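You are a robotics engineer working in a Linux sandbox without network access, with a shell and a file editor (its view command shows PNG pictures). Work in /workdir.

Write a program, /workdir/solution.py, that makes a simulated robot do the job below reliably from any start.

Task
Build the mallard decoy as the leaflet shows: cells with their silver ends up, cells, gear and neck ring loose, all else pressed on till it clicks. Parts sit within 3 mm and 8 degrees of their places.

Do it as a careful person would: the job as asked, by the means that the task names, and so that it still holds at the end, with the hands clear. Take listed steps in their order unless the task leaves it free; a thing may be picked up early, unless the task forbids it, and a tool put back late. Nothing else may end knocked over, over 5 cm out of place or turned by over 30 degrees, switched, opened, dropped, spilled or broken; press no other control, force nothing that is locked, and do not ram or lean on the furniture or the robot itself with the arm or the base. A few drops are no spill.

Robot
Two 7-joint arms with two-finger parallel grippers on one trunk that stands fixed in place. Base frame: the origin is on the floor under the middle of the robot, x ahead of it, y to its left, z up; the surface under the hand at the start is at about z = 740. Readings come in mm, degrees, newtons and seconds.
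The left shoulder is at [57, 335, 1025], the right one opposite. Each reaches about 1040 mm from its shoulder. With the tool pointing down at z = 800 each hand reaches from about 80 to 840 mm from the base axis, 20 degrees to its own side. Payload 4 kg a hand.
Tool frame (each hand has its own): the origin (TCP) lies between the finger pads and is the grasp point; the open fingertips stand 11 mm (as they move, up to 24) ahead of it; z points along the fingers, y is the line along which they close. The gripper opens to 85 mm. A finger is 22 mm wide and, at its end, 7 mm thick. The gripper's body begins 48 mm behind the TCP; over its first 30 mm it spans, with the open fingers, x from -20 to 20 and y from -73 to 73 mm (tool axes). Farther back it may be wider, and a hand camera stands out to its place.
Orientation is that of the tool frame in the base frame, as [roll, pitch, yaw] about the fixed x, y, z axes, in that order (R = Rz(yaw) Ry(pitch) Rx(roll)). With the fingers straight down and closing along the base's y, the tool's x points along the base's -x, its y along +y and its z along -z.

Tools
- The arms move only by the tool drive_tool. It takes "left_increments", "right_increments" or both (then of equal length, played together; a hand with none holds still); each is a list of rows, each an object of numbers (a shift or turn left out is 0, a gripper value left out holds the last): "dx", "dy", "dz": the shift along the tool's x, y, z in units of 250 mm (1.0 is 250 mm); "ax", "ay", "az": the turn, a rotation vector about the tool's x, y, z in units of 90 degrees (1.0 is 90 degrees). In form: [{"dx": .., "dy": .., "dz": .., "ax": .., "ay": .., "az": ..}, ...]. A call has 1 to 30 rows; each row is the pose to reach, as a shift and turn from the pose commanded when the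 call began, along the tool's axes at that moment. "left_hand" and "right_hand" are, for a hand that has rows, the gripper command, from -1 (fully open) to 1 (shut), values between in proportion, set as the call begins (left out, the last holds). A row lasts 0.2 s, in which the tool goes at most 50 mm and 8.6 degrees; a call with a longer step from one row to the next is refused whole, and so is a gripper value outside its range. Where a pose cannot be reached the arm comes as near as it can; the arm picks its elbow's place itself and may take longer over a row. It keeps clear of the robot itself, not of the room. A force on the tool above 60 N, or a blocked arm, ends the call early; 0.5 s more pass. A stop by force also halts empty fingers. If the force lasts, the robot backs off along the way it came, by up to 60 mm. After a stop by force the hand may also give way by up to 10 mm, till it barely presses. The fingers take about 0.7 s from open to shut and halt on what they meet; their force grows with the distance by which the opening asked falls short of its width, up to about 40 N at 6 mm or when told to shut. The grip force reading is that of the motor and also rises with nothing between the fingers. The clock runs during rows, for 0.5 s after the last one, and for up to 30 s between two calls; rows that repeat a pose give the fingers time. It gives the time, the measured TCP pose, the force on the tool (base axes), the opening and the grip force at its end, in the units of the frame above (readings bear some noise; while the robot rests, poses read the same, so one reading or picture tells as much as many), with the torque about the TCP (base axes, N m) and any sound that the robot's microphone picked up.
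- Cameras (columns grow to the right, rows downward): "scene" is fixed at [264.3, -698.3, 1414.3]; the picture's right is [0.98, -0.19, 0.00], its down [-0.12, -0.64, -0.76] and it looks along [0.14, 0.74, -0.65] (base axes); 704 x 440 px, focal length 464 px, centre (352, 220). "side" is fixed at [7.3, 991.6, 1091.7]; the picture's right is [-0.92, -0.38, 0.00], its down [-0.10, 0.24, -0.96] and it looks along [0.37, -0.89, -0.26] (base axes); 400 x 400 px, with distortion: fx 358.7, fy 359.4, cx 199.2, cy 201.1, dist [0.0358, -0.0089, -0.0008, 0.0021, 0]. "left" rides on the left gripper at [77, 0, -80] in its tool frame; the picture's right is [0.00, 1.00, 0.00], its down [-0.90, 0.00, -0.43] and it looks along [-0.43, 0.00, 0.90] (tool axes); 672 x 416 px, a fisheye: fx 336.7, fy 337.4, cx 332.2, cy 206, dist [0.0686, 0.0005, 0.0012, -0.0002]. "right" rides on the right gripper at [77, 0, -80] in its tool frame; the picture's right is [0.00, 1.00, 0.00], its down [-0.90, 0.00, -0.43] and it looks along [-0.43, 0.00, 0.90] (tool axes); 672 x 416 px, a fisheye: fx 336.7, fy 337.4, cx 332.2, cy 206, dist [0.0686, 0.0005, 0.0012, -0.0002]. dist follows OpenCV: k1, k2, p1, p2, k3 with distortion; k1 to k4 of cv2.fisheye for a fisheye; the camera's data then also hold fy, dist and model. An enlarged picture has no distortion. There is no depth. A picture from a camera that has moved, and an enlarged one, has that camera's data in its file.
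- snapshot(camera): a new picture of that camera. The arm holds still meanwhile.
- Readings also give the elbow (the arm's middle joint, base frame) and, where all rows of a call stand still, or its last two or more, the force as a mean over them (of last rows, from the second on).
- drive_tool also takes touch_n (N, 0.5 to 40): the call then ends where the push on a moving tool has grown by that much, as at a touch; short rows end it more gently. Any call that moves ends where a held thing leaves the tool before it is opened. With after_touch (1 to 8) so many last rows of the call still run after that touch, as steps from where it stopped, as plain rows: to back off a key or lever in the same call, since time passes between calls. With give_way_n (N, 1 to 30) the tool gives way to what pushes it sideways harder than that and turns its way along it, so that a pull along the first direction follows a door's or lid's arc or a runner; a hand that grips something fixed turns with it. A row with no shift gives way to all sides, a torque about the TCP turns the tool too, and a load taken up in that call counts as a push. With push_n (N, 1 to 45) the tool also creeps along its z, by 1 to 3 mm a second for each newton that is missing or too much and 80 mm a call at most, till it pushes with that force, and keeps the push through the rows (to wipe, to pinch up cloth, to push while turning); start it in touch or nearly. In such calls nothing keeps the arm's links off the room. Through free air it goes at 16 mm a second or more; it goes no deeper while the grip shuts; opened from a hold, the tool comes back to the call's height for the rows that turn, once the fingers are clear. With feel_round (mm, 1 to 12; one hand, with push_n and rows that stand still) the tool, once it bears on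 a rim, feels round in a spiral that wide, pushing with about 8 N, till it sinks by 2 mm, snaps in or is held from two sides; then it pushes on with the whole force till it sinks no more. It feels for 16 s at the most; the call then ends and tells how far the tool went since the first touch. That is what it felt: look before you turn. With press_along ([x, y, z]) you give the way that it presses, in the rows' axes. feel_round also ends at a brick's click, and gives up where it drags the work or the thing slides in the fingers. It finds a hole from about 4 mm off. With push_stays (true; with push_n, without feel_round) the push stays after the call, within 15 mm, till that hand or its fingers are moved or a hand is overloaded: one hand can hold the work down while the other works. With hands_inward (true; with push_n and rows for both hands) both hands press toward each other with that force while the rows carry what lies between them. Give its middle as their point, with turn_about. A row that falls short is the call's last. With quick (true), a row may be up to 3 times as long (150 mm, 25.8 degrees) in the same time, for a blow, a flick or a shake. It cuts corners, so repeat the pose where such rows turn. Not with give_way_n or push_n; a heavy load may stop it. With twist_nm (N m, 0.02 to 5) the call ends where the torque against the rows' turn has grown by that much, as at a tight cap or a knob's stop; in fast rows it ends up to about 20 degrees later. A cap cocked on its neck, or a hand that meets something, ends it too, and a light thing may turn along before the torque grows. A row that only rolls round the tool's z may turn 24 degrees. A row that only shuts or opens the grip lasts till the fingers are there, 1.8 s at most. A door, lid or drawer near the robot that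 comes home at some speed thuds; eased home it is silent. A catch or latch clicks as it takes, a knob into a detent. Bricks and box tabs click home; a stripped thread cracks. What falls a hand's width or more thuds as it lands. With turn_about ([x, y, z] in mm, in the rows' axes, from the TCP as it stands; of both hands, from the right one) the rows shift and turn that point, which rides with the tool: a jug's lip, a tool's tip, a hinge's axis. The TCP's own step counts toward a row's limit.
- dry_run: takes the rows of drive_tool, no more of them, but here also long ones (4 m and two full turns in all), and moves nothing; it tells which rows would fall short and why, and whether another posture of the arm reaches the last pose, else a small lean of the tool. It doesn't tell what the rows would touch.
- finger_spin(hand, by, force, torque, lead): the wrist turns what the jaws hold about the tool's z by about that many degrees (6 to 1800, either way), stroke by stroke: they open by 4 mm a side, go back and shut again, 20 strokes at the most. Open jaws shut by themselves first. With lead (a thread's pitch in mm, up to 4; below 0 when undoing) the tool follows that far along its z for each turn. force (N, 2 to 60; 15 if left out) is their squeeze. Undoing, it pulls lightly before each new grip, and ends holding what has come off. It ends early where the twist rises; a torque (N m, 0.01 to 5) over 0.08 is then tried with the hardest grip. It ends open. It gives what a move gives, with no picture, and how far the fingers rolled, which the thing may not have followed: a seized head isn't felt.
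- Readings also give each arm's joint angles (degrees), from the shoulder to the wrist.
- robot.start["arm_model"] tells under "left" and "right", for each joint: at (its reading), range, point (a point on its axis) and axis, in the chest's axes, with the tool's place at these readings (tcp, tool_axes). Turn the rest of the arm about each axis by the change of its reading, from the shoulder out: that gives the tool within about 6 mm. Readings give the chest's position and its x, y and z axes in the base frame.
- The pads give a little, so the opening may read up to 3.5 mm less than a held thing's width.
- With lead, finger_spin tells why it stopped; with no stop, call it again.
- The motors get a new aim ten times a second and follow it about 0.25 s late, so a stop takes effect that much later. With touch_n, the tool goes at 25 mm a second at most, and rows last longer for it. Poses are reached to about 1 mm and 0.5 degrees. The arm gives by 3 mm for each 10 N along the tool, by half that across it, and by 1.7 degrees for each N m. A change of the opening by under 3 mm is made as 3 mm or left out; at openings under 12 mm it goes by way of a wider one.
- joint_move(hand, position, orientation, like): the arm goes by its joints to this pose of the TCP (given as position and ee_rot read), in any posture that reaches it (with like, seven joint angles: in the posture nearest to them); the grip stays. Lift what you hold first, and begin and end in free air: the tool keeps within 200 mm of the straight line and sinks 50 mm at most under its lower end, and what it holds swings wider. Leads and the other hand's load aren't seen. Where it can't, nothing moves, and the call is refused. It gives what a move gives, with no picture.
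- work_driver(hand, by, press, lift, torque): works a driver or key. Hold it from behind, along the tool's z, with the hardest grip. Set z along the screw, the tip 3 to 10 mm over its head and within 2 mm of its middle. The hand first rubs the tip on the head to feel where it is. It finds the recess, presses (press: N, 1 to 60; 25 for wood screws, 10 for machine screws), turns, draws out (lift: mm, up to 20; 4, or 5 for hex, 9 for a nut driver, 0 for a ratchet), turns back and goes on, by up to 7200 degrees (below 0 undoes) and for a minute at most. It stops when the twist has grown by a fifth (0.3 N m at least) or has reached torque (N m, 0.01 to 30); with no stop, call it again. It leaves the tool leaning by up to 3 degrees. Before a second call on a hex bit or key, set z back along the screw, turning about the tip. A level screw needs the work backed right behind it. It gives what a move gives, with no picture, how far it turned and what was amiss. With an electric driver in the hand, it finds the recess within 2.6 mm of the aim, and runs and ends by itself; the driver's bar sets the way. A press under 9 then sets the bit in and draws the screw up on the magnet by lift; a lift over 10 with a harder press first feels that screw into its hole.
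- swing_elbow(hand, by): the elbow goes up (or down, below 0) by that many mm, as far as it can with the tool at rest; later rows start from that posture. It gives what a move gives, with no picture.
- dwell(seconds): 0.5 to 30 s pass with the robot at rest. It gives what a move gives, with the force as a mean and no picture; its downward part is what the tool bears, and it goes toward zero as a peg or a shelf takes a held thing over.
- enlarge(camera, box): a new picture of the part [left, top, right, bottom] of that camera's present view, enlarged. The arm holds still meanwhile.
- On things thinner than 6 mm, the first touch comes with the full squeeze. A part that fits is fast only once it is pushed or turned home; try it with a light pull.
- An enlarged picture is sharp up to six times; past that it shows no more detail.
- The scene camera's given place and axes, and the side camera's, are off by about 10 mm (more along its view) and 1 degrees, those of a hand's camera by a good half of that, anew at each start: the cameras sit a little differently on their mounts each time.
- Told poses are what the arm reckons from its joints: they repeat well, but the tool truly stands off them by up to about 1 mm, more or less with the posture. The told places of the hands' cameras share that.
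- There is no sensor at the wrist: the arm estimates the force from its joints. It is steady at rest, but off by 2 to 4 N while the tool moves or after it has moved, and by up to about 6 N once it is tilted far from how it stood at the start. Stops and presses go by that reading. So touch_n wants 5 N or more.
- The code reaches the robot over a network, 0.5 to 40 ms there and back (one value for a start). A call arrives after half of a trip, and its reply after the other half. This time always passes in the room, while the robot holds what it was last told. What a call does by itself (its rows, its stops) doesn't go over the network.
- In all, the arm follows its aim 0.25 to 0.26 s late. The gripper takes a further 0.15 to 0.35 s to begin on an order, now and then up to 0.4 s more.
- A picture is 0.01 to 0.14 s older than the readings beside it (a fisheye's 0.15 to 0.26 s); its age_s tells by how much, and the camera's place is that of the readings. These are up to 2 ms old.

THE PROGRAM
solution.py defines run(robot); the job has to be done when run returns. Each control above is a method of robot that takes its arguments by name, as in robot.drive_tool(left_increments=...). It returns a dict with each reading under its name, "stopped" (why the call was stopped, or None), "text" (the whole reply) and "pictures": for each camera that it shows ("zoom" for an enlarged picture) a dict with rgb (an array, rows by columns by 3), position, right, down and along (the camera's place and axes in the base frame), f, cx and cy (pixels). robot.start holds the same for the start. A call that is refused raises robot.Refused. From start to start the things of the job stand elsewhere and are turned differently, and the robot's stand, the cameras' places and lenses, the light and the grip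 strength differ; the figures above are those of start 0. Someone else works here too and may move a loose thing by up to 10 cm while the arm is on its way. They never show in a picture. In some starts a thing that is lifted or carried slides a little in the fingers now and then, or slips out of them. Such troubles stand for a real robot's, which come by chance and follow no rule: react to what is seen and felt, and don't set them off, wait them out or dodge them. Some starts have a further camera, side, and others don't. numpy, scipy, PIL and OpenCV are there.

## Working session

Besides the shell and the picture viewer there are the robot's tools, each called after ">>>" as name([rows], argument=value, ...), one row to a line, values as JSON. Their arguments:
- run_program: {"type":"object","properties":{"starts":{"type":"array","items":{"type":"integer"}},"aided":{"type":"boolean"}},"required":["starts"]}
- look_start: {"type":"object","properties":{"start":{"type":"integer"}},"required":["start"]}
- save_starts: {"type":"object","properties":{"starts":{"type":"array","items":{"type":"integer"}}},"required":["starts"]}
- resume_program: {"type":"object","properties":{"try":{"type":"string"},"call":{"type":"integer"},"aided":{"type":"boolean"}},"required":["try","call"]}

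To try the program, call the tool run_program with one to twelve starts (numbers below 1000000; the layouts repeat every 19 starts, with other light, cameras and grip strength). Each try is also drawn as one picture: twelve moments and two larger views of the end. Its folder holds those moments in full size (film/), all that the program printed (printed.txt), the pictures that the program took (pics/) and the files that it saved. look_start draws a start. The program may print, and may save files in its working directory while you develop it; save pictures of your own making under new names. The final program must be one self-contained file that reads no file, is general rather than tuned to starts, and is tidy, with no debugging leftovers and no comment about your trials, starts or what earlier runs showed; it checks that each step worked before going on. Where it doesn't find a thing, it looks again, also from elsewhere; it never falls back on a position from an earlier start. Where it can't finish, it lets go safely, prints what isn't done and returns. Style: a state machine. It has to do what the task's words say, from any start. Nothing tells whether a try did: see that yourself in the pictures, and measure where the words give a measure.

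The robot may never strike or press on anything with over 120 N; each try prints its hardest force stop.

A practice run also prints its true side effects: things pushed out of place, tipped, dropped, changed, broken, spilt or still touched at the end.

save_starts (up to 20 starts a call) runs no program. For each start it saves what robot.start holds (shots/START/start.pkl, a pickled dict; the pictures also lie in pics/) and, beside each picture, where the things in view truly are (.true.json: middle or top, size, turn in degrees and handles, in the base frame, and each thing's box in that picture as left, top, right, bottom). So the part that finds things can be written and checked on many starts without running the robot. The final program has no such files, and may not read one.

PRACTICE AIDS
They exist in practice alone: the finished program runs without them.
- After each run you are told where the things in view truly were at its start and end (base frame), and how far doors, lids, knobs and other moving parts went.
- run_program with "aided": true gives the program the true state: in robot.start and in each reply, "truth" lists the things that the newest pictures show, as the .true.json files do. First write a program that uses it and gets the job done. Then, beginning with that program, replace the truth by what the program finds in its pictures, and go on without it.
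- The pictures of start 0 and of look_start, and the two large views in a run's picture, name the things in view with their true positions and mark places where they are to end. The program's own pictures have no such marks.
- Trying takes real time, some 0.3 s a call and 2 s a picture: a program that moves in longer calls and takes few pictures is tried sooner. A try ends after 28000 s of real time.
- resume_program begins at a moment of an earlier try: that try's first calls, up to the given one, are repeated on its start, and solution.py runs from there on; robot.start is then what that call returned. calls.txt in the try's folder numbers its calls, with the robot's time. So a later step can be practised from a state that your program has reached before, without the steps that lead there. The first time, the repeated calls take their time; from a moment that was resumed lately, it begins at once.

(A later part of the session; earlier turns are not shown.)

```bash
cd /workdir && cat src/10_math.py src/20_kin.py src/30_shapes.py src/32_hand.py
```

```text
import math
from dataclasses import dataclass
from functools import cached_property, lru_cache

import cv2
import numpy as np
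from scipy import ndimage
from scipy.optimize import least_squares
from scipy.spatial import ConvexHull
from scipy.spatial.transform import Rotation

# ----------------------------------------------------------------------------
# Rigid transforms (mm, degrees)
# ----------------------------------------------------------------------------

X, Y, Z = np.eye(3)
HANDS = ("left", "right")
TABLE_Z = 740.0


def unit(v):
    v = np.asarray(v, float)
    return v / np.maximum(np.linalg.norm(v, axis=-1, keepdims=True), 1e-12)


def pose(rotation=np.eye(3), position=(0.0, 0.0, 0.0)):
    t = np.eye(4)
    t[:3, :3] = rotation
    t[:3, 3] = position
    return t


def shift(x=0.0, y=0.0, z=0.0):
    return pose(position=(x, y, z))


def turn(axis, degrees):
    return pose(cv2.Rodrigues(unit(axis) * math.radians(degrees))[0])


def frame(y_axis, z_axis, position=(0.0, 0.0, 0.0)):
    """The frame with this z axis whose y axis is as near to y_axis as can be."""
    z_axis = unit(z_axis)
    x_axis = unit(np.cross(y_axis, z_axis))
    return pose(np.column_stack([x_axis, np.cross(z_axis, x_axis), z_axis]), position)


def inverse(t):
    return pose(t[:3, :3].T, -t[:3, :3].T @ t[:3, 3])


def apply(t, points):
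    points = np.asarray(points, float)
    if t.ndim == 2:
        return points @ t[:3, :3].T + t[:3, 3]
    return points @ t[:, :3, :3].transpose(0, 2, 1) + t[:, None, :3, 3]


def to_step(t):
    """A transform as six numbers: its shift and its rotation vector in degrees."""
    return np.r_[t[:3, 3], Rotation.from_matrix(t[:3, :3]).as_rotvec(degrees=True)]


def from_step(step):
    return pose(cv2.Rodrigues(np.radians(np.asarray(step[3:], float)))[0], step[:3])


def gap(a, b):
    """The distance and the angle between two poses."""
    step = to_step(inverse(a) @ b)
    return np.linalg.norm(step[:3]), np.linalg.norm(step[3:])


def line(a, b, count):
    """That many poses on the straight way from a to b, without a."""
    step = to_step(inverse(a) @ b)
    return [a @ from_step(step * (i + 1) / count) for i in range(count)]


def angle_between(a, b):
    return math.degrees(math.acos(np.clip(unit(a) @ unit(b), -1.0, 1.0)))


def heading(v):
    return math.degrees(math.atan2(v[1], v[0]))


def wrap(degrees):
    return (degrees + 180.0) % 360.0 - 180.0


# ----------------------------------------------------------------------------
# Kinematics of one arm (shoulder - elbow - wrist), for many postures at once
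# ----------------------------------------------------------------------------


def rotations(axis, radians):
    k = np.cross(np.eye(3), axis)
    radians = np.asarray(radians)[..., None, None]
    return np.eye(3) + np.sin(radians) * k + (1.0 - np.cos(radians)) * (k @ k)


class Kinematics:
    SWIVELS = (0, -22, 22, -45, 45)
    MARGIN = np.array([10.0, 10.0, 10.0, 6.0, 10.0, 7.0, 8.0])

    def __init__(self, model, chest):
        self.limits = np.array(model["range"], float)
        self.axes = unit(model["axis"])
        self.points = apply(chest, model["point"])
        self.axes = self.axes @ chest[:3, :3].T
        self.tool = chest @ pose(np.array(model["tool_axes"]).T, model["tcp"])
        tools, points, axes = self.forward(-np.array([model["at"]], float))
        u, _, vt = np.linalg.svd(tools[0, :3, :3])
        self.tool, self.points, self.axes = pose(u @ vt, tools[0, :3, 3]), points[0], axes[0]
        self.signs = np.sign([a[2 - i % 2] for i, a in enumerate(self.axes)])
        self.shoulder = np.r_[self.points[0, :2], self.points[1, 2]]
        self.upper = self.points[3, 2] - self.points[1, 2]
        self.lower = self.points[5, 2] - self.points[3, 2]
        self.hand_length = self.tool[2, 3] - self.points[5, 2]
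        self.reach = self.upper + self.lower - 14.0

    def forward(self, q):
        """Tool poses, joint points and joint axes for rows of joint angles."""
        rot = np.tile(np.eye(3), (len(q), 1, 1))
        pos = np.zeros((len(q), 3))
        points, axes = [], []
        for i, (point, axis) in enumerate(zip(self.points, self.axes)):
            points.append(rot @ point + pos)
            axes.append(rot @ axis)
            rot = rot @ rotations(axis, np.radians(q[:, i]))
            pos = points[-1] - rot @ point
        tools = np.tile(np.eye(4), (len(q), 1, 1))
        tools[:, :3, :3] = rot @ self.tool[:3, :3]
        tools[:, :3, 3] = rot @ self.tool[:3, 3] + pos
        return tools, np.stack(points, 1), np.stack(axes, 1)

    def solve(self, targets):
        """Postures [target, swivel, joint] with the elbow up, and their costs (inf: none)."""
        targets = np.asarray(targets).reshape(-1, 4, 4)
        count = len(self.SWIVELS)
        goals = np.repeat(targets, count, 0)
        swivel = np.radians(np.tile(self.SWIVELS, len(targets)))[:, None]
        wrist = goals[:, :3, 3] - self.hand_length * goals[:, :3, 2]
        span = wrist - self.shoulder
        reach = np.linalg.norm(span, axis=1, keepdims=True)
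        line = span / reach
        lift = np.arccos(np.clip((self.upper ** 2 + reach ** 2 - self.lower ** 2)
                                 / (2 * self.upper * reach), -1.0, 0.999))
        side = unit(np.cross(Z, line))
        up = np.cross(line, side)
        upper = line * np.cos(lift) + np.sin(lift) * (up * np.cos(swivel) + side * np.sin(swivel))
        lower = unit(span - self.upper * upper)
        lean = np.where((upper[:, :2] * line[:, :2]).sum(1) < 0, -1.0, 1.0)
        a1 = np.arctan2(lean * upper[:, 1], lean * upper[:, 0])
        a2 = lean * np.arccos(np.clip(upper[:, 2], -1.0, 1.0))
        rot = rotations(Z, a1) @ rotations(Y, a2)
        local = np.einsum("nji,nj->ni", rot, lower)
        a3, a4 = np.arctan2(local[:, 1], local[:, 0]), np.arccos(np.clip(local[:, 2], -1.0, 1.0))
        rot = rot @ rotations(Z, a3) @ rotations(Y, a4)
        hand = rot.transpose(0, 2, 1) @ goals[:, :3, :3] @ self.tool[:3, :3].T
        bend = np.where(hand[:, 0, 2] < -0.5 * np.abs(hand[:, 1, 2]), -1.0, 1.0)
        a5 = np.arctan2(bend * hand[:, 1, 2], bend * hand[:, 0, 2])
        a6 = bend * np.arccos(np.clip(hand[:, 2, 2], -1.0, 1.0))
        a7 = np.arctan2(bend * hand[:, 2, 1], -bend * hand[:, 2, 0])
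        q = np.degrees(np.stack([a1, a2, a3, a4, a5, a6, a7], 1)) * self.signs
        slack = (np.minimum(q - self.limits[:, 0], self.limits[:, 1] - q) - self.MARGIN).min(1)
        cost = (np.degrees(swivel[:, 0]) / 35.0) ** 2 + (q[:, 2] / 110.0) ** 2
        cost += np.maximum(0.0, 15.0 - slack) / 10.0 + np.maximum(0.0, 25.0 - np.abs(q[:, 5])) / 8.0
        cost += np.maximum(0.0, reach[:, 0] - self.reach + 30.0) / 30.0
        elbow = self.shoulder + self.upper * upper
        at_trunk = (np.hypot(wrist[:, 0], wrist[:, 1]) < 200.0) | (np.hypot(elbow[:, 0], elbow[:, 1]) < 190.0)
        cost[(reach[:, 0] > self.reach) | (slack < 0.0) | at_trunk | (wrist[:, 0] < 100.0)] = np.inf
        return q.reshape(-1, count, 7), cost.reshape(-1, count)

    def within_reach(self, tools):
        """The poses, drawn in toward the shoulder where the arm is too short for them."""
        span = tools[..., :3, 3] - self.hand_length * tools[..., :3, 2] - self.shoulder
        room = np.sqrt(np.maximum((self.reach - 2.0) ** 2 - span[..., 2:] ** 2, 0.0))
        excess = np.maximum(np.linalg.norm(span[..., :2], axis=-1, keepdims=True) - room, 0.0)
        tools = tools.copy()
        tools[..., :2, 3] -= excess * unit(span[..., :2])
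        return tools


# ----------------------------------------------------------------------------
# Shapes: a body is a set of convex solids, with lines that show on their faces
# ----------------------------------------------------------------------------


def oval(a, b, z, at=(0.0, 0.0), sides=32, power=2.0):
    t = np.arange(sides) * 2 * np.pi / sides
    c, s = np.cos(t), np.sin(t)
    r = (np.abs(c) ** power + np.abs(s) ** power) ** (-1.0 / power)
    return np.column_stack([at[0] + a * r * c, at[1] + b * r * s, np.full(sides, float(z))])


def circle(r, z, at=(0.0, 0.0)):
    return oval(r, r, z, at)


def oblong(a, b, z, at=(0.0, 0.0), corner=0.0):
    """A rectangle with half sides a and b."""
    t = np.radians(np.linspace(0.0, 90.0, 5) if corner else np.zeros(1))
    quarters = [(sx * (a - corner) + corner * np.cos(t + k * np.pi / 2),
                 sy * (b - corner) + corner * np.sin(t + k * np.pi / 2))
                for k, (sx, sy) in enumerate(((1, 1), (-1, 1), (-1, -1), (1, -1)))]
    x, y = np.concatenate(quarters, 1)
    return np.column_stack([at[0] + x, at[1] + y, np.full(len(x), float(z))])


def rod(r, low, high, at=(0.0, 0.0), top=0.0, bottom=0.0):
    """A cylinder with chamfers at its top and bottom."""
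    rings = ((r - bottom, low), (r, low + bottom), (r, high - top), (r - top, high))
    return np.vstack([circle(radius, z, at) for radius, z in rings])


def peg(half, low, high, at, top):
    return np.vstack([oblong(half, half, low, at), oblong(half, half, high - top, at),
                      oblong(half - top, half - top, high, at)])


def brick(a, b, low, high, at=(0.0, 0.0), edge=0.0, corner=0.0):
    """A box with half sides a and b and with rounded edges."""
    corner = max(corner, edge)
    rings = []
    for t in np.radians((0.0, 45.0, 90.0) if edge else (0.0,)):
        inset, rise = edge * (1 - math.cos(t)), edge * (1 - math.sin(t))
        rings += [oblong(a - inset, b - inset, z, at, corner - inset + 1e-9 * bool(corner))
                  for z in (low + rise, high - rise)]
    return np.vstack(rings)


def slab(corners, thickness, edge):
    """A plate on a convex outline in the x-y plane, with rounded edges."""
    ball = egg(edge, edge, edge, (0.0, 0.0, 0.0), sides=8)
    inner = [(x, y, z) for x, y in corners for z in (edge - thickness / 2, thickness / 2 - edge)]
    return (np.array(inner)[:, None] + ball).reshape(-1, 3)


def egg(a, b, c, centre, low=-90.0, high=90.0, sides=24, power=2.0):
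    """An ellipsoid between two latitudes."""
    latitudes = np.radians(np.linspace(low, high, sides // 2 + 1))
    return np.vstack([oval(a * math.cos(t), b * math.cos(t), c * math.sin(t), sides=sides, power=power)
                      for t in latitudes]) + centre


def box(xs, ys, zs):
    return np.array([(x, y, z) for x in xs for y in ys for z in zs], float)


def skin(solids, pitch):
    """Points all over the surfaces of convex solids, about pitch apart."""
    points = []
    for solid in solids:
        triangles = solid[ConvexHull(solid).simplices]
        longest = np.linalg.norm(triangles - np.roll(triangles, 1, 1), axis=2).max(1)
        steps = np.ceil(longest / pitch).astype(int)
        for n in np.unique(steps):
            i, j = np.triu_indices(n + 1)
            points.append((np.column_stack([i, j - i, n - j]) / n @ triangles[steps == n]).reshape(-1, 3))
    points = np.vstack([*solids, *points])
    voxels = np.floor(points / pitch).astype(np.int64) @ [1 << 40, 1 << 20, 1]
    return points[np.unique(voxels, return_index=True)[1]]


class Body:
    """The outlines of solids and the closed lines are traced in pictures; bulk only fills space."""

    def __init__(self, solids, lines=(), bulk=(), roughness=0.12):
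        self.roughness = roughness
        pieces = [np.asarray(p, float) for p in (*solids, *lines)]
        self.vertices = np.vstack(pieces) if pieces else np.zeros((0, 3))
        ends = np.cumsum([len(p) for p in pieces], dtype=int)
        loops = [np.arange(end - len(p), end) for p, end in zip(pieces, ends)]
        self.outlines, self.lines = loops[:len(solids)], loops[len(solids):]
        self.solids = [np.asarray(p, float) for p in (*solids, *bulk)]
        planes = [np.unique(ConvexHull(p).equations.round(5), axis=0) for p in self.solids]
        self.planes = np.vstack(planes).astype(np.float32)
        self.first_planes = np.cumsum([0] + [len(p) for p in planes[:-1]])
        self.points = np.vstack(self.solids)
        self.centre = (self.points.min(0) + self.points.max(0)) / 2
        self.radius = np.linalg.norm(self.points - self.centre, axis=1).max()

    @cached_property
    def skin(self):
        return skin(self.solids, 1.3)

    @cached_property
    def cloud(self):
        return skin(self.solids, 8.0)

    def hides(self, eye, points, margin=-0.12):
        """Whether the body lies between the eye and each point (all in the body's frame)."""
        height = (self.planes[:, :3] @ eye + self.planes[:, 3] - margin).astype(np.float32)
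        slope = (points - eye).astype(np.float32) @ self.planes[:, :3].T
        slope[slope == 0] = 1e-9
        crossing = -height / slope
        enter = np.maximum.reduceat(np.where(slope < 0, crossing, 0.0), self.first_planes, 1)
        leave = np.minimum.reduceat(np.where(slope > 0, crossing, 1.0), self.first_planes, 1)
        return (np.maximum(enter, 0.0) < np.minimum(leave, 1.0)).any(1)

    def distance(self, points):
        """A lower bound of each point's distance from the body, below 0 inside it."""
        heights = points.astype(np.float32) @ self.planes[:, :3].T + self.planes[:, 3]
        return np.maximum.reduceat(heights, self.first_planes, 1).min(1)


# ----------------------------------------------------------------------------
# The hand's shape, in the tool frame
# ----------------------------------------------------------------------------

FULL_OPENING = 85.0
PAD_WIDTH = 22.0
CAMERA_MOUNT = shift(77.0, 0.0, -80.0) @ turn(Y, -25.5) @ turn(Z, 90.0)
PALM = (box((-20, 20), (-41, 41), (-100, -48)), box((-54, -30), (-17, 17), (-119, -81)),
        box((30, 80), (-45, 45), (-165, -135)), rod(42.0, -300.0, -100.0),
        egg(58.0, 58.0, 58.0, (0.0, 0.0, -310.0), sides=12))
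CAMERA_CASE = box((62, 100), (-16, 16), (-120, -78))


def fingertip(width):
    """How far the fingertips stand ahead of the TCP."""
    return math.sqrt(57.5 ** 2 - (width / 2 - 5.7) ** 2) - 33.6


def fingers(width):
    """The pads with their backs, and the links behind them."""
    h, t = width / 2, fingertip(width)
    backs = ((h + 6, t - 6.5), (h + 10, t - 6.5), (h + 13, t - 12), (h + 13, t - 38), (h + 6, t - 38))
    links = ((h, t - 40), (h + 13, t - 37), (h + 30, t - 43), (64 + width / 14, -66 - width / 3.2), (5, -85))
    pads, levers = [], []
    for side in (1, -1):
        pads.append(box((-PAD_WIDTH / 2, PAD_WIDTH / 2), (side * h, side * (h + 6.5)), (t - 37.5, t)))
        pads.append(np.array([(x, side * y, z) for x in (-7.5, 7.5) for y, z in backs]))
        levers.append(np.array([(x, side * y, z) for x in (-18, 18) for y, z in links]))
    return pads, levers


@lru_cache(maxsize=None)
def hand_body(width):
    pads, levers = fingers(width)
    return Body([], bulk=[*pads, *levers, PALM[0]])


@lru_cache(maxsize=None)
def hand_clouds(width):
    """Close-set points on the fingers and wide-set ones on the rest of the hand."""
    pads, levers = fingers(width)
    return skin(pads, 4.0), np.vstack([skin([*levers, CAMERA_CASE], 11.0), skin(PALM, 22.0)])
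```

```bash
cd /workdir && cat src/35_parts.py
```

```text
# ----------------------------------------------------------------------------
# The kit, measured in each part's own frame: z is up and x is forward once it is fitted
# ----------------------------------------------------------------------------

DECK = 85.0
CELL_HOLES = [(x, y) for x in (-46.0, -20.0) for y in (-16.0, 16.0)]
LID_POST, MOTOR_HOLE, RECEIVER_SLOT = (-33.0, 0.0), (16.0, 0.0), (49.0, 0.0)
TAIL_PEG, NECK_POST = (-119.0, 0.0), (110.0, 0.0)
WING_PEGS = {1: (-4.0, 77.0), -1: (-4.0, -77.0)}


def hull_body():
    solids = [egg(135, 62, 50, (0, 0, DECK), -90, 0, 48, 2.3), brick(84.6, 54.6, 0, 10, edge=2.5),
              egg(27.5, 41.2, 30.5, (*NECK_POST, 81), -46, 40), rod(7, 100, 125, NECK_POST, 1.2),
              rod(3, DECK, 110, LID_POST, 1.2), peg(5, DECK, 96, TAIL_PEG, 1.5)]
    solids += [rod(2.6, DECK, 92, (x, y), 1.2) for x in (-60, 44) for y in (-35, 35)]
    for at in WING_PEGS.values():
        solids += [peg(5, 81, 93, at, 1.5), brick(12, 12, 69, 81, at, 2)]
    lines = [oval(135, 62, DECK, sides=48, power=2.3), oblong(62, 30, DECK, (2, 0)),
             circle(13.4, DECK, MOTOR_HOLE), oblong(8.4, 13.4, DECK, RECEIVER_SLOT)]
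    return Body(solids, lines + [circle(7.6, DECK, at) for at in CELL_HOLES])


def back_body():
    dome = np.vstack([oval(89 * math.cos(t) ** 0.816, 56.2 * math.cos(t) ** 0.816, 53.2 * math.sin(t) ** 0.816,
                           sides=40, power=2.3) for t in np.radians(np.linspace(0, 88, 12))])
    handle = slab([(-33.4, 44), (33.4, 44), (20.6, 70.6), (-20.6, 70.6)], 12, 2.2)
    return Body([dome, apply(turn(X, 90), handle)])


def head_body():
    bill = apply(shift(44.9, 0, 32.1) @ turn(Y, 13.1), brick(19.1, 10, -3.4, 3.4, edge=2.5, corner=7.3))
    bump = apply(shift(35.4, 0, 37.9) @ turn(Y, 24.8), egg(16, 8.85, 6.55, (0, 0, 0), sides=12))
    eyes = [egg(3.3, 3.3, 3.3, (14, y, 48), sides=12) for y in (-17, 17)]
    return Body([rod(18, 0, 32), egg(30, 21.5, 25, (3, 0, 39.1)), bill, bump, *eyes], [circle(8.6, 0)])


def tail_body():
    wedge = slab([(-13.9, 1.4), (-13.9, 18.4), (-34.2, 22.7), (-29.8, 13.5), (-24.4, 1.4)], 34, 1.4)
    fan = slab([(x, side * y) for x, y in ((12, 17.1), (0, 19.4), (-15, 2)) for side in (1, -1)], 3.3, 1.2)
    return Body([brick(13.6, 17, 0, 19.8, edge=1.4), apply(turn(X, 90), wedge),
                 apply(shift(-44.5, 0, 23) @ turn(Y, 17.6), fan)])


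def wing_body(side):
    corners = [(-13.8, 12.8), (-35, 31.1), (-34.7, 90.1), (-18.3, 136.3), (-14.9, 137.7), (16.5, 109.4),
               (28.5, 49.7), (13.4, 12.7)]
    solids = [brick(12, 12, 0, 20.3, edge=1.5), slab(corners, 3, 1) + [0, 0, 1.6]]
    stripes = [oblong(half, 26.1, 3.2, (-19.9, 58)) for half in (7.9, 11.1)]
    return Body([s * [1, side, 1] for s in solids], [s * [1, side, 1] for s in stripes])


@dataclass(eq=False)
class Grip:
    """The tool's pose in a part's frame, and the width between the pads."""

    tool: np.ndarray
    width: int
    cost: float


def pinches(across, width, shapes, cost=0.0, centre=(0.0, 0.0, 0.0), ways=(1,)):
    """Grips that close along `across`, each with the camera on either side.

    A shape is (tilt, low, far): the tool's tilt from the part's z, the height of the pads' lowest
    corner, and how far their other corner passes the part's axis.
    """
    grips = []
    for way in ways:
        for tilt, low, far in shapes:
            corner = shift(*centre) @ frame(way * across, -Z) @ shift(-far, 0, -low - PAD_WIDTH * math.sin(math.radians(tilt)))
            tool = corner @ turn(Y, -tilt) @ shift(PAD_WIDTH / 2, 0, -fingertip(width))
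            grips += [Grip(tool @ turn(Z, roll), width, cost) for roll in (0, 180)]
    return grips


def from_above(low):
    return [(0, low, 11.0), (15, low, 13.5), (30, low, 14.5), (45, low, 13.0)]


def resting(body, rotation):
    """The body's pose when it rests on the origin, turned that way."""
    points = apply(rotation, body.points)
    return shift(*-apply(rotation, body.centre)[:2], -points[:, 2].min()) @ rotation


@dataclass(eq=False)
class Kind:
    """What is known of a kind of thing before any picture is taken."""

    name: str
    body: Body
    keys: tuple                 # patches that give it away: (colour, point, least and most area)
    turns: int = 1              # into how many equal steps a turn about its z falls
    lying: tuple = ()           # rotations in which it may rest, besides upright
    twin: np.ndarray = None     # the flip after which it looks nearly the same
    grips: tuple = ()
    seats: tuple = ()           # where it belongs, in the hull's frame
    entry: float = 0.0          # how far above its seat it first meets the hull
    early: float = 0.0          # how far above its seat it may be let go
    crown: tuple = (0, 0, 0)    # where a fingertip presses it home
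    clicks: bool = False

    @cached_property
    def rests(self):
        return [resting(self.body, rotation) for rotation in (np.eye(4), *self.lying)]

    @cached_property
    def symmetries(self):
        return np.array([turn(Z, 360.0 * i / self.turns) for i in range(self.turns)])


ROUND = 24
ON_SIDE, UPSIDE_DOWN = turn(Y, 90), turn(X, 180)
BOTH_WAYS = (1, -1)
HEAD_ON_CHEEK = np.array([0.0, 0.0, 0.0, 83.8, 8.2, -7.85])

HULL = Kind("hull", hull_body(), [("chestnut", (*NECK_POST, 101), 900, 7000), ("white", (0, 0, DECK), 6000, 30000)])
BLOCK = Kind("drilled block", Body([brick(75, 20, 0, 22)], [circle(8, 22, (x, 0)) for x in (-54, -18, 18, 54)]),
             [("pale", (0, 0, 22), 1500, 7500)], turns=2)
TIN = Kind("tin", Body([rod(33, 0, 60, top=1.5)]),
           [("green", (0, 0, 60), 2500, 8000), ("chestnut", (0, 0, 60), 2500, 8000)], turns=ROUND)
LEAFLET = Kind("leaflet", Body([], bulk=[np.vstack([box((0, 193), (-210, 210), (0,)), box((152,), (-210, 210), (265,))])]), [])

CELL = Kind(
    "cell", Body([rod(7, 0, 48), rod(2.55, 48, 50, top=0.3)], [circle(7.02, 34.2), circle(7, 48)]),
    [("orange", (0, 0, 17), 25, 800)], ROUND, (ON_SIDE,), shift(z=48) @ UPSIDE_DOWN,
    pinches(Y, 14, from_above(36)[:3]) + pinches(Y, 14, [(30, 22, 5), (45, 18, 5), (60, 14, 5), (90, 13, 5)], 0.5),
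    [shift(x, y, 60) for x, y in CELL_HOLES], entry=25, early=17, crown=(0, 0, 50))
LID = Kind(
    "cell lid", Body([brick(24.5, 27.5, 0, 13, edge=2, corner=5.4)]),
    [("yellow", (0, 0, 13), 1000, 4500)], 2, (), None,
    pinches(X, 49, from_above(2.5)) + pinches(Y, 55, from_above(2.5)),
    [shift(*LID_POST, 104)], entry=6, crown=(0, 0, 13), clicks=True)
MOTOR = Kind(
    "motor", Body([rod(13, 0, 37.8, top=0.25, bottom=1.5), rod(3, 37.8, 50, top=1)], [circle(13, 1.5), circle(13, 37.5)]),
    [("steel", (0, 0, 25), 60, 1600)], ROUND, (ON_SIDE,), shift(z=37.8) @ UPSIDE_DOWN,
    pinches(Y, 26, [(tilt, 26, 11) for tilt in (0, 15)]) + pinches(Y, 26, [(30, 20, 11), (45, 18, 11), (60, 14, 11), (90, 9, 11)]),
    [shift(*MOTOR_HOLE, 60)], entry=25, early=14, crown=(0, 0, 50), clicks=True)
RECEIVER = Kind(
    "receiver", Body([brick(8, 13, 0, 39.8, edge=1.2), egg(3, 3, 3, (0, 0, 38.4), sides=12)]),
    [("blue", (0, 0, 24), 150, 2200)], 2, (ON_SIDE, turn(X, 90)), shift(z=39.8) @ UPSIDE_DOWN,
    pinches(Y, 26, from_above(27)[:2]) + pinches(Y, 26, [(30, 20, 6), (45, 18, 6), (60, 14, 6), (90, 9, 6)])
    + pinches(X, 16, [(0, 27, 11), (15, 27, 11), (30, 20, 11), (45, 18, 11), (60, 14, 11), (90, 9, 11)]),
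    [shift(*RECEIVER_SLOT, 60)], entry=25, early=14, crown=(0, 0, 40), clicks=True)
GEAR = Kind(
    "gear", Body([rod(16.1, 0, 9)], [circle(4.35, 9)], roughness=0.45),
    [("red", (0, 0, 9), 300, 1500)], ROUND, (), None, pinches(Y, 33, from_above(2)[:3]),
    [shift(*MOTOR_HOLE, 97.8)], entry=12.2, early=6, crown=(10, 0, 9))
BACK = Kind(
    "back", back_body(), [("black", (0, 0, 68), 300, 2500)], 2, (), None, pinches(Y, 12, from_above(55)),
    [shift(-8, 0, DECK)], entry=7, crown=(0, 0, 72.8), clicks=True)
RING = Kind(
    "neck ring", Body([rod(18.5, 0, 9, top=0.4, bottom=0.4)], [circle(8.55, 9), circle(18.1, 9)]),
    [("white", (0, 0, 9), 300, 1400)], ROUND, (), None, pinches(Y, 37, from_above(2)[:3]),
    [shift(*NECK_POST, 101)], entry=24, early=8, crown=(13, 0, 9))
TAIL = Kind(
    "tail", tail_body(), [("black", (-9, 0, 19), 700, 3500)], 1, (), None,
    pinches(Y, 34, from_above(5), ways=BOTH_WAYS),
    [shift(*TAIL_PEG, DECK)], entry=11, crown=(0, 0, 19.8), clicks=True)
HEAD = Kind(
    "head", head_body(), [("green", (2, 0, 34), 1200, 4500)], 1,
    (from_step(HEAD_ON_CHEEK), from_step(HEAD_ON_CHEEK * [1, 1, 1, -1, 1, -1])), None,
    pinches(Y, 43, [(0, 28, 11), (15, 26, 12), (30, 24, 13)], centre=(3, 0, 0), ways=BOTH_WAYS)
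    + pinches(X, 36, [(60, -9, 7), (75, -7.5, 9), (90, -5, 8)], ways=BOTH_WAYS),
    [shift(*NECK_POST, 110)], entry=15, early=8, crown=(3, 0, 64), clicks=True)
LEFT_WING, RIGHT_WING = (Kind(
    f"{name} wing", wing_body(side), [("violet", (-19.9, side * 56, 3), 250, 1300)], 1, (), None,
    pinches(X, 24, from_above(5), ways=BOTH_WAYS) + pinches(Y, 24, from_above(5), 0.5, ways=BOTH_WAYS),
    [shift(*WING_PEGS[side], 81)], entry=12, crown=(0, 0, 20.3), clicks=True) for name, side in (("left", 1), ("right", -1)))

STEPS = ([CELL] * 4, [LID], [MOTOR, RECEIVER], [GEAR], [BACK], [RING], [TAIL, HEAD], [LEFT_WING, RIGHT_WING])
```

```bash
cd /workdir && cat src/40_vision.py
```

```text
# ----------------------------------------------------------------------------
# Fitting bodies to the edges in pictures
# ----------------------------------------------------------------------------


class View:
    """A pinhole picture, with the pose of its camera and the things that may hide others."""

    FAINT_EDGE = 0.16
    ORIENTATIONS = 8
    WOOD = np.array([0.82, 0.686, 0.49], np.float32)
    # Hue, saturation and value of each colour, once the picture is balanced on the table's wood.
    COLOURS = {
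        "red": ((-15, 0.38, 0.3), (11.5, 1.0, 9.0)),
        "orange": ((12, 0.6, 0.25), (25, 1.0, 0.85)),
        "chestnut": ((8, 0.3, 0.22), (23, 0.6, 0.68)),
        "wood": ((28, 0.3, 0.5), (41, 0.55, 1.05)),
        "yellow": ((43, 0.35, 0.7), (68, 1.0, 9.0)),
        "pale": ((37.5, 0.13, 0.86), (68, 0.38, 9.0)),
        "green": ((105, 0.18, 0.12), (165, 1.0, 0.9)),
        "blue": ((198, 0.25, 0.2), (222, 1.0, 9.0)),
        "violet": ((223, 0.17, 0.4), (250, 1.0, 9.0)),
        "black": ((-60, 0.0, 0.0), (300, 0.34, 0.43)),
        "steel": ((-60, 0.0, 0.5), (300, 0.22, 9.0)),
        "white": ((-60, 0.0, 0.76), (300, 0.2, 9.0)),
    }

    def __init__(self, picture, tool, mount, opening):
        self.rgb = picture["rgb"]
        self.focal, self.middle = picture["f"], np.array([picture["cx"], picture["cy"]]) - 0.5
        self.size = np.array(self.rgb.shape[1::-1])
        self.tool, self.camera, self.opening = tool, tool @ mount, opening
        self.blockers = [(hand_body(opening), tool)]
        tone = cv2.GaussianBlur(np.sqrt(self.rgb.astype(np.float32) + 8.0), (0, 0), 1.3)
        gx, gy = (cv2.Sobel(tone, -1, *order, scale=1 / 8) for order in ((1, 0), (0, 1)))
        self.tensor = np.dstack([(gx * gx).sum(2), (gx * gy).sum(2), (gy * gy).sum(2)])
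        self.coarse_maps = {}

    def project(self, points):
        local = (points - self.camera[:3, 3]) @ self.camera[:3, :3]
        return self.focal * local[..., :2] / np.maximum(local[..., 2:], 1.0) + self.middle

    def onto_level(self, pixels, z):
        """Where the rays of pixels meet the level z."""
        flat = (np.asarray(pixels, float) - self.middle) / self.focal
        rays = flat @ self.camera[:3, :2].T + self.camera[:3, 2]
        return self.camera[:3, 3] + rays * (z - self.camera[2, 3]) / np.minimum(rays[..., 2:], -0.05)

    def scale(self, point):
        """Pixels per millimetre at a point."""
        return self.focal / np.maximum((point - self.camera[:3, 3]) @ self.camera[:3, 2], 30.0)

    def frames(self, pixels, border=4.0):
        return ((pixels > border) & (pixels < self.size - 1 - border)).all(-1)

    def hidden(self, points, margin=1.0):
        hidden = np.zeros(len(points), bool)
        for body, place in self.blockers:
            into = inverse(place)
            eye, local = apply(into, self.camera[:3, 3]), apply(into, points)
            near = np.linalg.norm(np.cross(unit(local - eye), body.centre - eye), axis=1) < body.radius + margin
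            if (near & ~hidden).any():
                hidden[near] |= body.hides(eye, local[near], margin)
        return hidden

    @cached_property
    def hsv(self):
        rgb = cv2.GaussianBlur(self.rgb.astype(np.float32) / 255.0, (0, 0), 1.0)
        wood = cv2.inRange(cv2.cvtColor(rgb, cv2.COLOR_RGB2HSV), (22, 0.22, 0.45), (50, 0.6, 1.0)) > 0
        if wood.mean() > 0.05:
            rgb *= self.WOOD / np.median(rgb[wood], 0)
        hsv = cv2.cvtColor(rgb, cv2.COLOR_RGB2HSV)
        hsv[..., 0] = (hsv[..., 0] + 60.0) % 360.0 - 60.0
        return hsv

    def mask(self, colour):
        """The pixels of a colour, but for those of the blockers."""
        mask = cv2.inRange(self.hsv, *self.COLOURS[colour])
        for body, place in self.blockers:
            for solid in body.solids:
                pixels = np.clip(self.project(apply(place, solid)), -1e4, 1e4).astype(np.int32)
                outline = cv2.convexHull(pixels)
                cv2.fillConvexPoly(mask, outline, 0)
                cv2.polylines(mask, [outline], True, 0, 5)
        return mask

    @cached_property
    def over_table(self):
        """The pixels within the outline of the broad stretches of wood."""
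        wood = cv2.morphologyEx(cv2.inRange(self.hsv, *self.COLOURS["wood"]), cv2.MORPH_OPEN, np.ones((9, 9), np.uint8))
        _, labels, stats, _ = cv2.connectedComponentsWithStats(wood)
        areas = stats[:, cv2.CC_STAT_AREA] * (np.arange(len(stats)) > 0)
        broad = cv2.findNonZero((areas > 0.2 * areas.max())[labels].astype(np.uint8))
        if broad is None or self.scale(self.onto_level(self.size / 2, TABLE_Z)) > 1.8:
            return np.ones(wood.shape, bool)
        return cv2.fillConvexPoly(np.zeros_like(wood), cv2.convexHull(broad), 1) > 0

    def patches(self, colour):
        """The middle and the area, in pixels, of each patch of a colour on the table."""
        mask = cv2.morphologyEx(self.mask(colour), cv2.MORPH_OPEN, np.ones((3, 3), np.uint8))
        _, _, stats, middles = cv2.connectedComponentsWithStats(mask)
        middles, areas = middles[1:], stats[1:, cv2.CC_STAT_AREA]
        on_table = self.over_table[middles[:, 1].astype(int), middles[:, 0].astype(int)]
        return middles[on_table], areas[on_table]

    @staticmethod
    def across(tensor, nx, ny):
        """The squared contrast of edges that face the way (nx, ny)."""
        along = tensor[..., 0] * nx * nx + 2 * tensor[..., 1] * nx * ny + tensor[..., 2] * ny * ny
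        return np.maximum(4 * along - 3 * (tensor[..., 0] + tensor[..., 2]), 0.0)

    def coarse_edges(self, cell):
        """Edge evidence for each orientation, on a grid of cells that many pixels wide."""
        if cell not in self.coarse_maps:
            maps = []
            for t in np.arange(self.ORIENTATIONS) * np.pi / self.ORIENTATIONS:
                contrast = self.across(self.tensor, np.float32(math.cos(t)), np.float32(math.sin(t)))
                evidence = cv2.dilate(contrast / (contrast + np.float32(4 * self.FAINT_EDGE ** 2)),
                                      np.ones((cell | 1, cell | 1), np.uint8))[::cell, ::cell]
                maps.append(np.pad(cv2.GaussianBlur(evidence, (3, 3), 0.7), 1, constant_values=0.1))
            self.coarse_maps[cell] = np.array(maps)
        return self.coarse_maps[cell]

    def edges_near(self, pixels, normals, reach, keep=5):
        """Offsets and strengths of the edges that cross each normal within reach pixels."""
        steps = np.arange(-reach - 1, reach + 2, dtype=np.float32)
        grid = (pixels[:, None] + steps[:, None] * normals[:, None]).astype(np.float32)
        tensor = cv2.remap(self.tensor, grid, None, cv2.INTER_LINEAR)
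        contrast = np.sqrt(self.across(tensor, normals[:, :1], normals[:, 1:]))
        before, here, after = contrast[:, :-2], contrast[:, 1:-1], contrast[:, 2:]
        strength = np.where((here > before) & (here >= after), here ** 2 / (here ** 2 + self.FAINT_EDGE ** 2), 0.0)
        offsets = steps[1:-1] + 0.5 * (before - after) / np.minimum(before - 2 * here + after, -1e-6)
        best = np.argsort(-strength * (1.0 - 0.5 * np.abs(steps[1:-1]) / reach), 1)[:, :keep]
        return np.take_along_axis(offsets, best, 1), np.take_along_axis(strength, best, 1)


def trace(view, body, place, count, framed=True):
    """About count points on the visible edges of a body, and the edges' normals in the picture.

    Also gives the share of the edges that is neither hidden by other things nor out of the picture,
    and their length in pixels.
    """
    vertices = apply(place, body.vertices)
    pixels = view.project(vertices)
    loops = [loop[cv2.convexHull(pixels[loop].astype(np.float32), returnPoints=False)[:, 0]]
             for loop in body.outlines] + body.lines
    starts, ends = np.concatenate(loops), np.concatenate([np.roll(loop, -1) for loop in loops])
    chords = pixels[ends] - pixels[starts]
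    lengths = np.linalg.norm(chords, axis=1)
    reached = np.cumsum(lengths)
    marks = (np.arange(count) + 0.5) * reached[-1] / count
    side = np.searchsorted(reached, marks)
    back = ((reached[side] - marks) / lengths[side])[:, None]
    points = vertices[ends[side]] * (1 - back) + vertices[starts[side]] * back
    into = inverse(place)
    own = ~body.hides(apply(into, view.camera[:3, 3]), apply(into, points))
    seen = own & ~view.hidden(points) & (view.frames(view.project(points)) | (not framed))
    normals = unit(chords[side] @ [[0.0, 1.0], [-1.0, 0.0]])
    if TRACE_HOOK: TRACE_HOOK[:] = [starts[side][seen], ends[side][seen], back[seen]]
    return points[seen], normals[seen], seen.sum() / max(own.sum(), 1), reached[-1] * seen.mean()


TRACE_HOOK = []


def search(view, body, guess, axes, span, keep=3):
    """The best poses on a grid round the guess: span gives the shifts and turns along the axes."""
    scale = view.scale(apply(guess, body.centre))
    cell = int(max(3.0, scale * max(1.0, body.radius / 30.0, max(span[:3]) / 14.0)))
    maps, step = view.coarse_edges(cell), cell / scale
    arm = body.radius + np.linalg.norm(apply(guess, body.centre) - axes[:3, 3])
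    pitches = [step] * 3 + [math.degrees(1.5 * step / arm)] * 3
    ranges = [np.linspace(-s, s, 2 * math.ceil(s / p - 0.3) + 1) if s > 0.3 * p else np.zeros(1)
              for s, p in zip(span, pitches)]
    shifts = np.stack(np.meshgrid(*ranges[:3]), -1).reshape(-1, 3) @ axes[:3, :3].T
    found = []
    for twist in np.stack(np.meshgrid(*ranges[3:]), -1).reshape(-1, 3):
        place = axes @ from_step(np.r_[0.0, 0.0, 0.0, twist]) @ inverse(axes) @ guess
        points, normals, *_ = trace(view, body, place, int(60 + 25 * len(body.lines) ** 0.8), framed=False)
        if len(points) < 10:
            continue
        kinds = np.rint(np.arctan2(normals[:, 1], normals[:, 0]) / np.pi * len(maps)).astype(int) % len(maps)
        cells = np.rint(view.project(points + shifts[:, None]) / cell).astype(int) + 1
        cells = np.clip(cells, 0, np.array(maps.shape[:0:-1]) - 1)
        merit = maps[kinds, cells[..., 1], cells[..., 0]].mean(1)
        found.append((merit.max(), shift(*shifts[merit.argmax()]) @ place))
    best = []
    for _, place in sorted(found, key=lambda f: -f[0]):
        if len(best) < keep and all(gap(place, other)[1] > 2.5 * pitches[3] for other in best):
            best.append(place)
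    return best, step


@dataclass(eq=False)
class Fit:
    """A body's pose, how well a picture bears it out (0 to 1), and how much of it the picture shows."""

    place: np.ndarray
    support: float = 0.0
    share: float = 0.0
    length: float = 0.0
    information: np.ndarray = None

    @property
    def evidence(self):
        """Millimetres of edge that speak for the pose, less those that speak against it."""
        return (self.support - 0.45) * self.length


def refine(view, body, place, axes, spread, reach=2.0, count=400):
    """Pulls a pose onto the edges within reach mm; spread tells how far it may be off along the axes."""
    prior, stiffness = place, np.diag(1.0 / np.maximum(spread, 1e-3) ** 2)
    scale = view.scale(apply(place, body.centre))
    noise = max(body.roughness, 0.9 / scale)
    for width in (max(reach, 3 * noise), max(reach / 3, 2 * noise), 2 * noise):
        points, normals, share, length = trace(view, body, place, count)
        if len(points) < 12:
            return Fit(prior)
        pixels = view.project(points)
        moves = [axes[:3, k] for k in range(3)]
        moves += [np.cross(axes[:3, k], points - axes[:3, 3]) * np.pi / 180 for k in range(3)]
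        rows = np.stack([((view.project(points + 0.01 * m) - pixels) * normals).sum(1) for m in moves], 1)
        offsets, strengths = view.edges_near(pixels, normals, math.ceil(2 * width * scale) + 2)
        rows, offsets = rows / (0.01 * scale), offsets / scale
        strayed = to_step(inverse(axes) @ place @ inverse(prior) @ axes)
        step = np.zeros(6)
        for sigma in np.geomspace(width, max(width / 3, noise), 8):
            match = strengths * np.exp(-0.5 * ((offsets - (rows @ step)[:, None]) / sigma) ** 2)
            weights = match / (match.sum(1, keepdims=True) + 0.15) * 30.0 / (count * noise ** 2)
            information = rows.T @ (rows * weights.sum(1)[:, None])
            step = np.linalg.solve(information + stiffness, rows.T @ (weights * offsets).sum(1) - stiffness @ strayed)
        place = axes @ from_step(step) @ inverse(axes) @ place
    misfit = (offsets - (rows @ step)[:, None]) / max(0.3, 1.5 * noise)
    return Fit(place, (strengths * np.exp(-0.5 * misfit ** 2)).max(1).mean(), share, length / scale, information)


def hunt(view, body, guess, axes, span, spread, keep=3):
    """The best fit within the span round a guess."""
    places, step = search(view, body, guess, axes, span, keep)
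    fits = [refine(view, body, p, shift(*(apply(p @ inverse(guess), axes[:3, 3]) - axes[:3, 3])) @ axes, spread, 1.3 * step)
            for p in places]
    return max(fits, key=lambda f: f.evidence, default=Fit(guess))


def calibrate(views, fits, axes):
    """The camera's mount that lets free fits of one thing on the table agree, and their worst misfit."""
    loose = np.diag([0.3, 0.3, 0.3, 0.03, 0.03, 0.03]) ** 2
    weights = [np.linalg.cholesky(np.linalg.inv(np.linalg.inv(f.information + 1e-6 * np.eye(6)) + loose)).T for f in fits]
    level = shift(*fits[0].place[:2, 3], TABLE_Z) @ turn(Z, heading(fits[0].place[:, 0]))

    def misfits(x):
        mount, place = CAMERA_MOUNT @ from_step(x[:6]), level @ from_step(x[6:])
        steps = [to_step(inverse(axes) @ v.tool @ mount @ inverse(v.camera) @ f.place @ inverse(place) @ axes)
                 for v, f in zip(views, fits)]
        return np.concatenate([x / [6, 6, 6, 0.6, 0.6, 0.6, 50, 50, 0.4, 0.05, 0.05, 10],
                               *(w @ step for w, step in zip(weights, steps))])

    found = least_squares(misfits, np.zeros(12))
    return CAMERA_MOUNT @ from_step(found.x[:6]), np.abs(found.fun[12:]).max()
```

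```bash
cd /workdir && cat src/45_scene.py src/50_arm.py
```

```text
# ----------------------------------------------------------------------------
# What stands where
# ----------------------------------------------------------------------------


@dataclass(eq=False)
class Thing:
    kind: Kind
    place: np.ndarray = None    # where it was last seen
    seen: bool = False          # whether it is taken to be there still
    on_hull: np.ndarray = None  # its pose in the hull's frame while it rides on the hull
    held: bool = False
    fitted: bool = False


class Scene:
    ON_TABLE = (4.0, 4.0, 1.0, 0.1, 0.1, 5.0)
    FOUND, KEPT = 0.55, 0.45

    def __init__(self):
        self.hull, self.leaflet = Thing(HULL), Thing(LEAFLET)
        self.parts = [Thing(kind) for step in STEPS for kind in step]
        self.others = [Thing(BLOCK), Thing(TIN), Thing(TIN)]
        self.things = [self.hull, self.leaflet, *self.parts, *self.others]

    def bodies(self, without=None):
        return [(t.kind.body, t.place) for t in self.things if t.place is not None and t is not without]

    def terrain(self, without=None):
        return Terrain([(t.kind.body, t.place) for t in self.things
                        if t.place is not None and not t.held and t is not without])

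    def put(self, thing, place):
        thing.place, thing.seen = place, True
        for rider in self.parts:
            if rider.on_hull is not None:
                rider.place = self.hull.place @ rider.on_hull

    def screen(self, view, without=None):
        """The view, with all things that are known but one as its blockers."""
        view.blockers[1:] = [(t.kind.body, t.place) for t in self.things if t.seen and t is not without]
        return view

    def candidates(self, view, kind, rests, level=TABLE_Z, slack=0.0):
        """Fits of a kind on the patches of its key colours."""
        for colour, point, least, most in kind.keys:
            pixels, areas = view.patches(colour)
            for rest in rests:
                key = apply(rest, point)
                spots = view.onto_level(pixels, level + key[2])
                sizes = areas / view.scale(spots) ** 2
                likely = (sizes > least) & (sizes < most) & (np.abs(spots[:, :2] - [650, 0]) < [500, 780]).all(1)
                reach = slack + 5.0 + 0.25 * math.sqrt(most)
                yaw = 180.0 / kind.turns if abs(rest[2, 2]) > 0.99 else 180.0
                for spot in spots[likely]:
                    yield hunt(view, kind.body, shift(*(spot - key)) @ rest, shift(*spot), (reach, reach, 0, 0, 0, yaw),
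                               np.add(self.ON_TABLE, [0, 0, slack, 0, 0, 0]))

    def settle(self, view, kind, place, reach=3.0):
        """The fit near a pose on the table."""
        return refine(view, kind.body, place, shift(*apply(place, kind.body.centre)), self.ON_TABLE, reach)

    def detect(self, views, kind, slack=0.0):
        """Finds the missing things of a kind where the views together speak most for them."""
        missing = [t for t in self.things if t.kind is kind and not t.seen and not t.held]
        found = []
        for view in views if missing else ():
            for fit in self.candidates(self.screen(view), kind, kind.rests, slack=slack):
                if fit.support > self.FOUND and fit.share > 0.55:
                    others = [self.settle(self.screen(v), kind, fit.place, 4.0) for v in views if v is not view]
                    found.append((fit.evidence + sum(f.evidence for f in others), fit))
        for evidence, fit in sorted(found, key=lambda f: -f[0]):
            if missing and evidence > 0.0 and not self.taken(apply(fit.place, kind.body.centre)):
                thing = min(missing, key=lambda t: 1e3 if t.place is None else gap(t.place, fit.place)[0])
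                missing.remove(thing)
                self.put(thing, fit.place)
                thing.dbg = (fit, evidence)

    def taken(self, point):
        """Whether a thing that is known stands at a point."""
        return any(t.kind.body.distance(apply(inverse(t.place), point)[None])[0] < 5.0 for t in self.things if t.seen)

    def find_leaflet(self, views):
        """Sets the leaflet where white lies within its sheet and wood round it."""
        across, up = (g.ravel() for g in np.meshgrid(np.linspace(-204, 204, 13), [0.02, 0.06, 0.3, 0.6, 0.95]))
        inside = np.column_stack([152 * up, across, 265 * up])
        outside = np.vstack([[(-7, y, 0) for y in np.linspace(-204, 204, 13)],
                             [(152 * u, y, 265 * u) for u in (0.0, 0.1, 0.6, 0.9) for y in (-218, 218)]])
        points, within = np.vstack([inside, outside]), np.arange(len(inside) + len(outside)) < len(inside)
        masks = [[np.pad(cv2.blur(self.screen(v, self.leaflet).mask(colour), (5, 5)) / 255.0, 1) for colour in ("white", "wood")]
                 for v in views]
        best = np.array([750.0, 0.0, 0.0])
        for span in ((260, 360, 14), (24, 36, 4), (5, 7, 1)):
            grid = best + np.stack(np.meshgrid(*(np.linspace(-s, s, n) for s, n in zip(span, (21, 21, 7)))), -1).reshape(-1, 3)
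            places = np.array([shift(x, y, TABLE_Z) @ turn(Z, yaw) for x, y, yaw in grid])
            merit = 0.0
            for view, (white, wood) in zip(views, masks):
                pixels = np.clip(np.rint(view.project(apply(places, points))) + 1, 0, view.size + 1).astype(int)
                cells = pixels[..., 1], pixels[..., 0]
                merit = merit + white[cells] @ np.where(within, 0.5, -1.0) + wood[cells] @ np.where(within, -3.0, 0.5)
            best = grid[merit.argmax()]
        if merit.max() > 15.0:
            self.put(self.leaflet, places[merit.argmax()])


# ----------------------------------------------------------------------------
# Room to move in
# ----------------------------------------------------------------------------


class Terrain:
    """The heights of what stands on the table, as maps that widen it by several margins."""

    CELL = 2.0
    CORNER = np.array([0.0, -900.0])
    SHAPE = np.array([650, 900])
    MARGINS = (2, 4, 8, 14, 30)

    def __init__(self, bodies):
        heights = np.zeros(self.SHAPE, np.float32)
        for body, place in bodies:
            points = apply(place, body.skin)
            np.maximum.at(heights, self.cells(points), (points[:, 2] - TABLE_Z).astype(np.float32))
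        self.maps = {}
        for margin in self.MARGINS:
            side = 2 * round(margin / self.CELL) + 1
            self.maps[margin] = cv2.dilate(heights, cv2.getStructuringElement(cv2.MORPH_ELLIPSE, (side, side)))

    def cells(self, points):
        cells = np.clip(((points[..., :2] - self.CORNER) / self.CELL).astype(int), 0, self.SHAPE - 1)
        return cells[..., 0], cells[..., 1]

    def headroom(self, points, margin):
        """How far the lowest of the points (last axis but one) stays above the widened things."""
        return (points[..., 2] - TABLE_Z - self.maps[margin][self.cells(points)]).min(-1)


# ----------------------------------------------------------------------------
# One arm with its hand and camera
# ----------------------------------------------------------------------------


class Arm:
    ROW_KEYS = ("dx", "dy", "dz", "ax", "ay", "az")
    ROW_UNITS = np.array([250.0, 250.0, 250.0, 90.0, 90.0, 90.0])
    ROW_SHIFT, ROW_TURN = 45.0, 8.3
    TRAVEL_HEADROOM = 25.0

    def __init__(self, robot, hand):
        start = robot.start
        chest = pose(np.array(start["chest axes"]).T, start["chest position"])
        self.robot, self.hand = robot, hand
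        self.side = 1.0 if hand == "left" else -1.0
        self.kinematics = Kinematics(start["arm_model"][hand], chest)
        self.lens, self.mount = start["pictures"][hand], CAMERA_MOUNT
        self.read(start)
        self.aim, self.settled = self.tool, False

    def read(self, reply):
        rotation = Rotation.from_euler("xyz", reply[f"{self.hand}_ee_rot"], degrees=True).as_matrix()
        self.tool = pose(rotation, reply[f"{self.hand}_position"])
        self.joints = np.array(reply[f"{self.hand}_joint angles"], float)
        self.force = np.array(reply[f"{self.hand}_contact_force"], float)
        self.width = float(reply[f"{self.hand}_gripper_width"])
        self.reply = reply

    def drive(self, poses, opening=None, touch=None):
        """Plays one row for each pose; tells whether the call ran to its end."""
        start = self.aim
        rows = [dict(zip(self.ROW_KEYS, map(float, to_step(inverse(start) @ p) / self.ROW_UNITS))) for p in poses]
        order = {f"{self.hand}_increments": rows}
        if opening is not None:
            order[f"{self.hand}_hand"] = float(np.clip(1.0 - 2.0 * opening / FULL_OPENING, -1.0, 1.0))
        if touch is not None:
            order["touch_n"] = touch
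        self.read(self.robot.drive_tool(**order))
        self.aim, self.settled = poses[-1], False
        stopped = self.reply["stopped"]
        if stopped and "row's line" in stopped:
            way = unit(poses[-1][:3, 3] - start[:3, 3])
            self.aim = shift(*(way * ((self.tool[:3, 3] - poses[-1][:3, 3]) @ way))) @ poses[-1]
        elif stopped:
            self.aim = self.tool
        return not stopped

    def move(self, goal, pitch=20.0, opening=None, touch=None):
        """Goes straight to the goal by pitch mm a row; tells whether nothing stopped it."""
        distance, angle = gap(self.aim, goal)
        poses = line(self.aim, goal, max(1, math.ceil(distance / pitch), math.ceil(angle / self.ROW_TURN)))
        return self.play(poses, opening, touch)

    def play(self, poses, opening=None, touch=None):
        return all(self.drive(poses[i:i + 20], opening, touch) for i in range(0, len(poses), 20))

    def posture_for(self, goal):
        postures, costs = self.kinematics.solve(goal)
        costs = costs[0] + np.abs(postures[0] - self.joints).max(1) / 200.0
        return postures[0, costs.argmin()]

    def route(self, goal, terrain, cloud):
        """Rows that follow the joints' direct way to the goal, raised over what stands beneath."""
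        posture = self.posture_for(goal)
        shares = np.linspace(0.0, 1.0, 12 + int(np.abs(posture - self.joints).max()))
        tools = self.kinematics.forward(self.joints + shares[:, None] * (posture - self.joints))[0]
        first, last = to_step(inverse(tools[0]) @ self.aim), to_step(inverse(tools[-1]) @ goal)
        tools = tools @ np.array([from_step(first + s * (last - first)) for s in shares])
        lifts = np.maximum(self.TRAVEL_HEADROOM - terrain.headroom(apply(tools, cloud), 30), 0.0)
        tools[:, 2, 3] += np.minimum(np.maximum.accumulate(ndimage.maximum_filter1d(lifts, 7)),
                                     np.maximum.accumulate(ndimage.maximum_filter1d(lifts, 7)[::-1])[::-1])
        way = [self.aim, *self.kinematics.within_reach(tools), goal]
        way = [p for a, b in zip(way, way[1:]) for p in line(a, b, 1 + int(gap(a, b)[0] / 6.0))]
        rows, anchor = [], self.aim
        for here, ahead in zip(way, way[1:]):
            distance, angle = gap(anchor, ahead)
            if distance > self.ROW_SHIFT or angle > self.ROW_TURN:
                rows.append(here)
                anchor = here
        return rows + [goal]

    def travel(self, goal, terrain, load=np.zeros((0, 3)), opening=None):
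        """Goes through free air to the goal, with a load of points in the tool frame; tells whether it got there."""
        cloud = np.vstack([*hand_clouds(round(max(self.width, opening or 0.0))), load])
        if not self.play(self.route(goal, terrain, cloud), opening):
            return False
        if not self.arrived():
            self.untwist(goal)
        return self.arrived()

    def arrived(self):
        distance, angle = gap(self.tool, self.aim)
        return distance < 2.5 and angle < 1.5

    def untwist(self, goal):
        """Reaches the goal by the joints, where the arm could not follow the rows."""
        begin, posture = self.joints, self.posture_for(goal)
        count = math.ceil(np.abs(posture - begin)[:6].max() / 40.0)
        vias = begin + np.arange(1, count + 1)[:, None] / count * (posture - begin)
        for via, tool in zip(vias, [*self.kinematics.forward(vias[:-1])[0], goal]):
            angles = Rotation.from_matrix(tool[:3, :3]).as_euler("xyz", degrees=True)
            try:
                self.read(self.robot.joint_move(hand=self.hand, position=tool[:3, 3].tolist(),
                                                orientation=angles.tolist(), like=via.tolist()))
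            except self.robot.Refused:
                return
            self.aim, self.settled = self.tool if self.reply["stopped"] else tool, False

    def photograph(self, point, radius):
        """A view of a ball round a point, from where the hand stands."""
        if not self.settled:
            self.read(self.robot.dwell(seconds=0.5))
            self.settled = True
        local = apply(inverse(self.tool @ self.mount), point)
        off_axis = math.atan2(math.hypot(*local[:2]), local[2])
        centre = unit(local[:2]) * off_axis * (1 + self.lens["dist"][0] * off_axis ** 2) * self.lens["f"]
        size = np.array(self.lens["rgb"].shape[1::-1])
        half = np.clip(math.atan2(radius, np.linalg.norm(local)) * self.lens["f"], 36.0, size[1] / 2)
        centre = np.clip(centre + [self.lens["cx"], self.lens["cy"]], half, size - half)
        corners = [int(v) for v in (*(centre - half), *(centre + half))]
        picture = self.robot.enlarge(camera=self.hand, box=corners)["pictures"]["zoom"]
        axes = Rotation.from_matrix(np.column_stack([picture[k] for k in ("right", "down", "along")]))
        self.tool = pose(axes.as_matrix() @ CAMERA_MOUNT[:3, :3].T, self.tool[:3, 3])
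        return View(picture, self.tool, self.mount, round(self.width))
```

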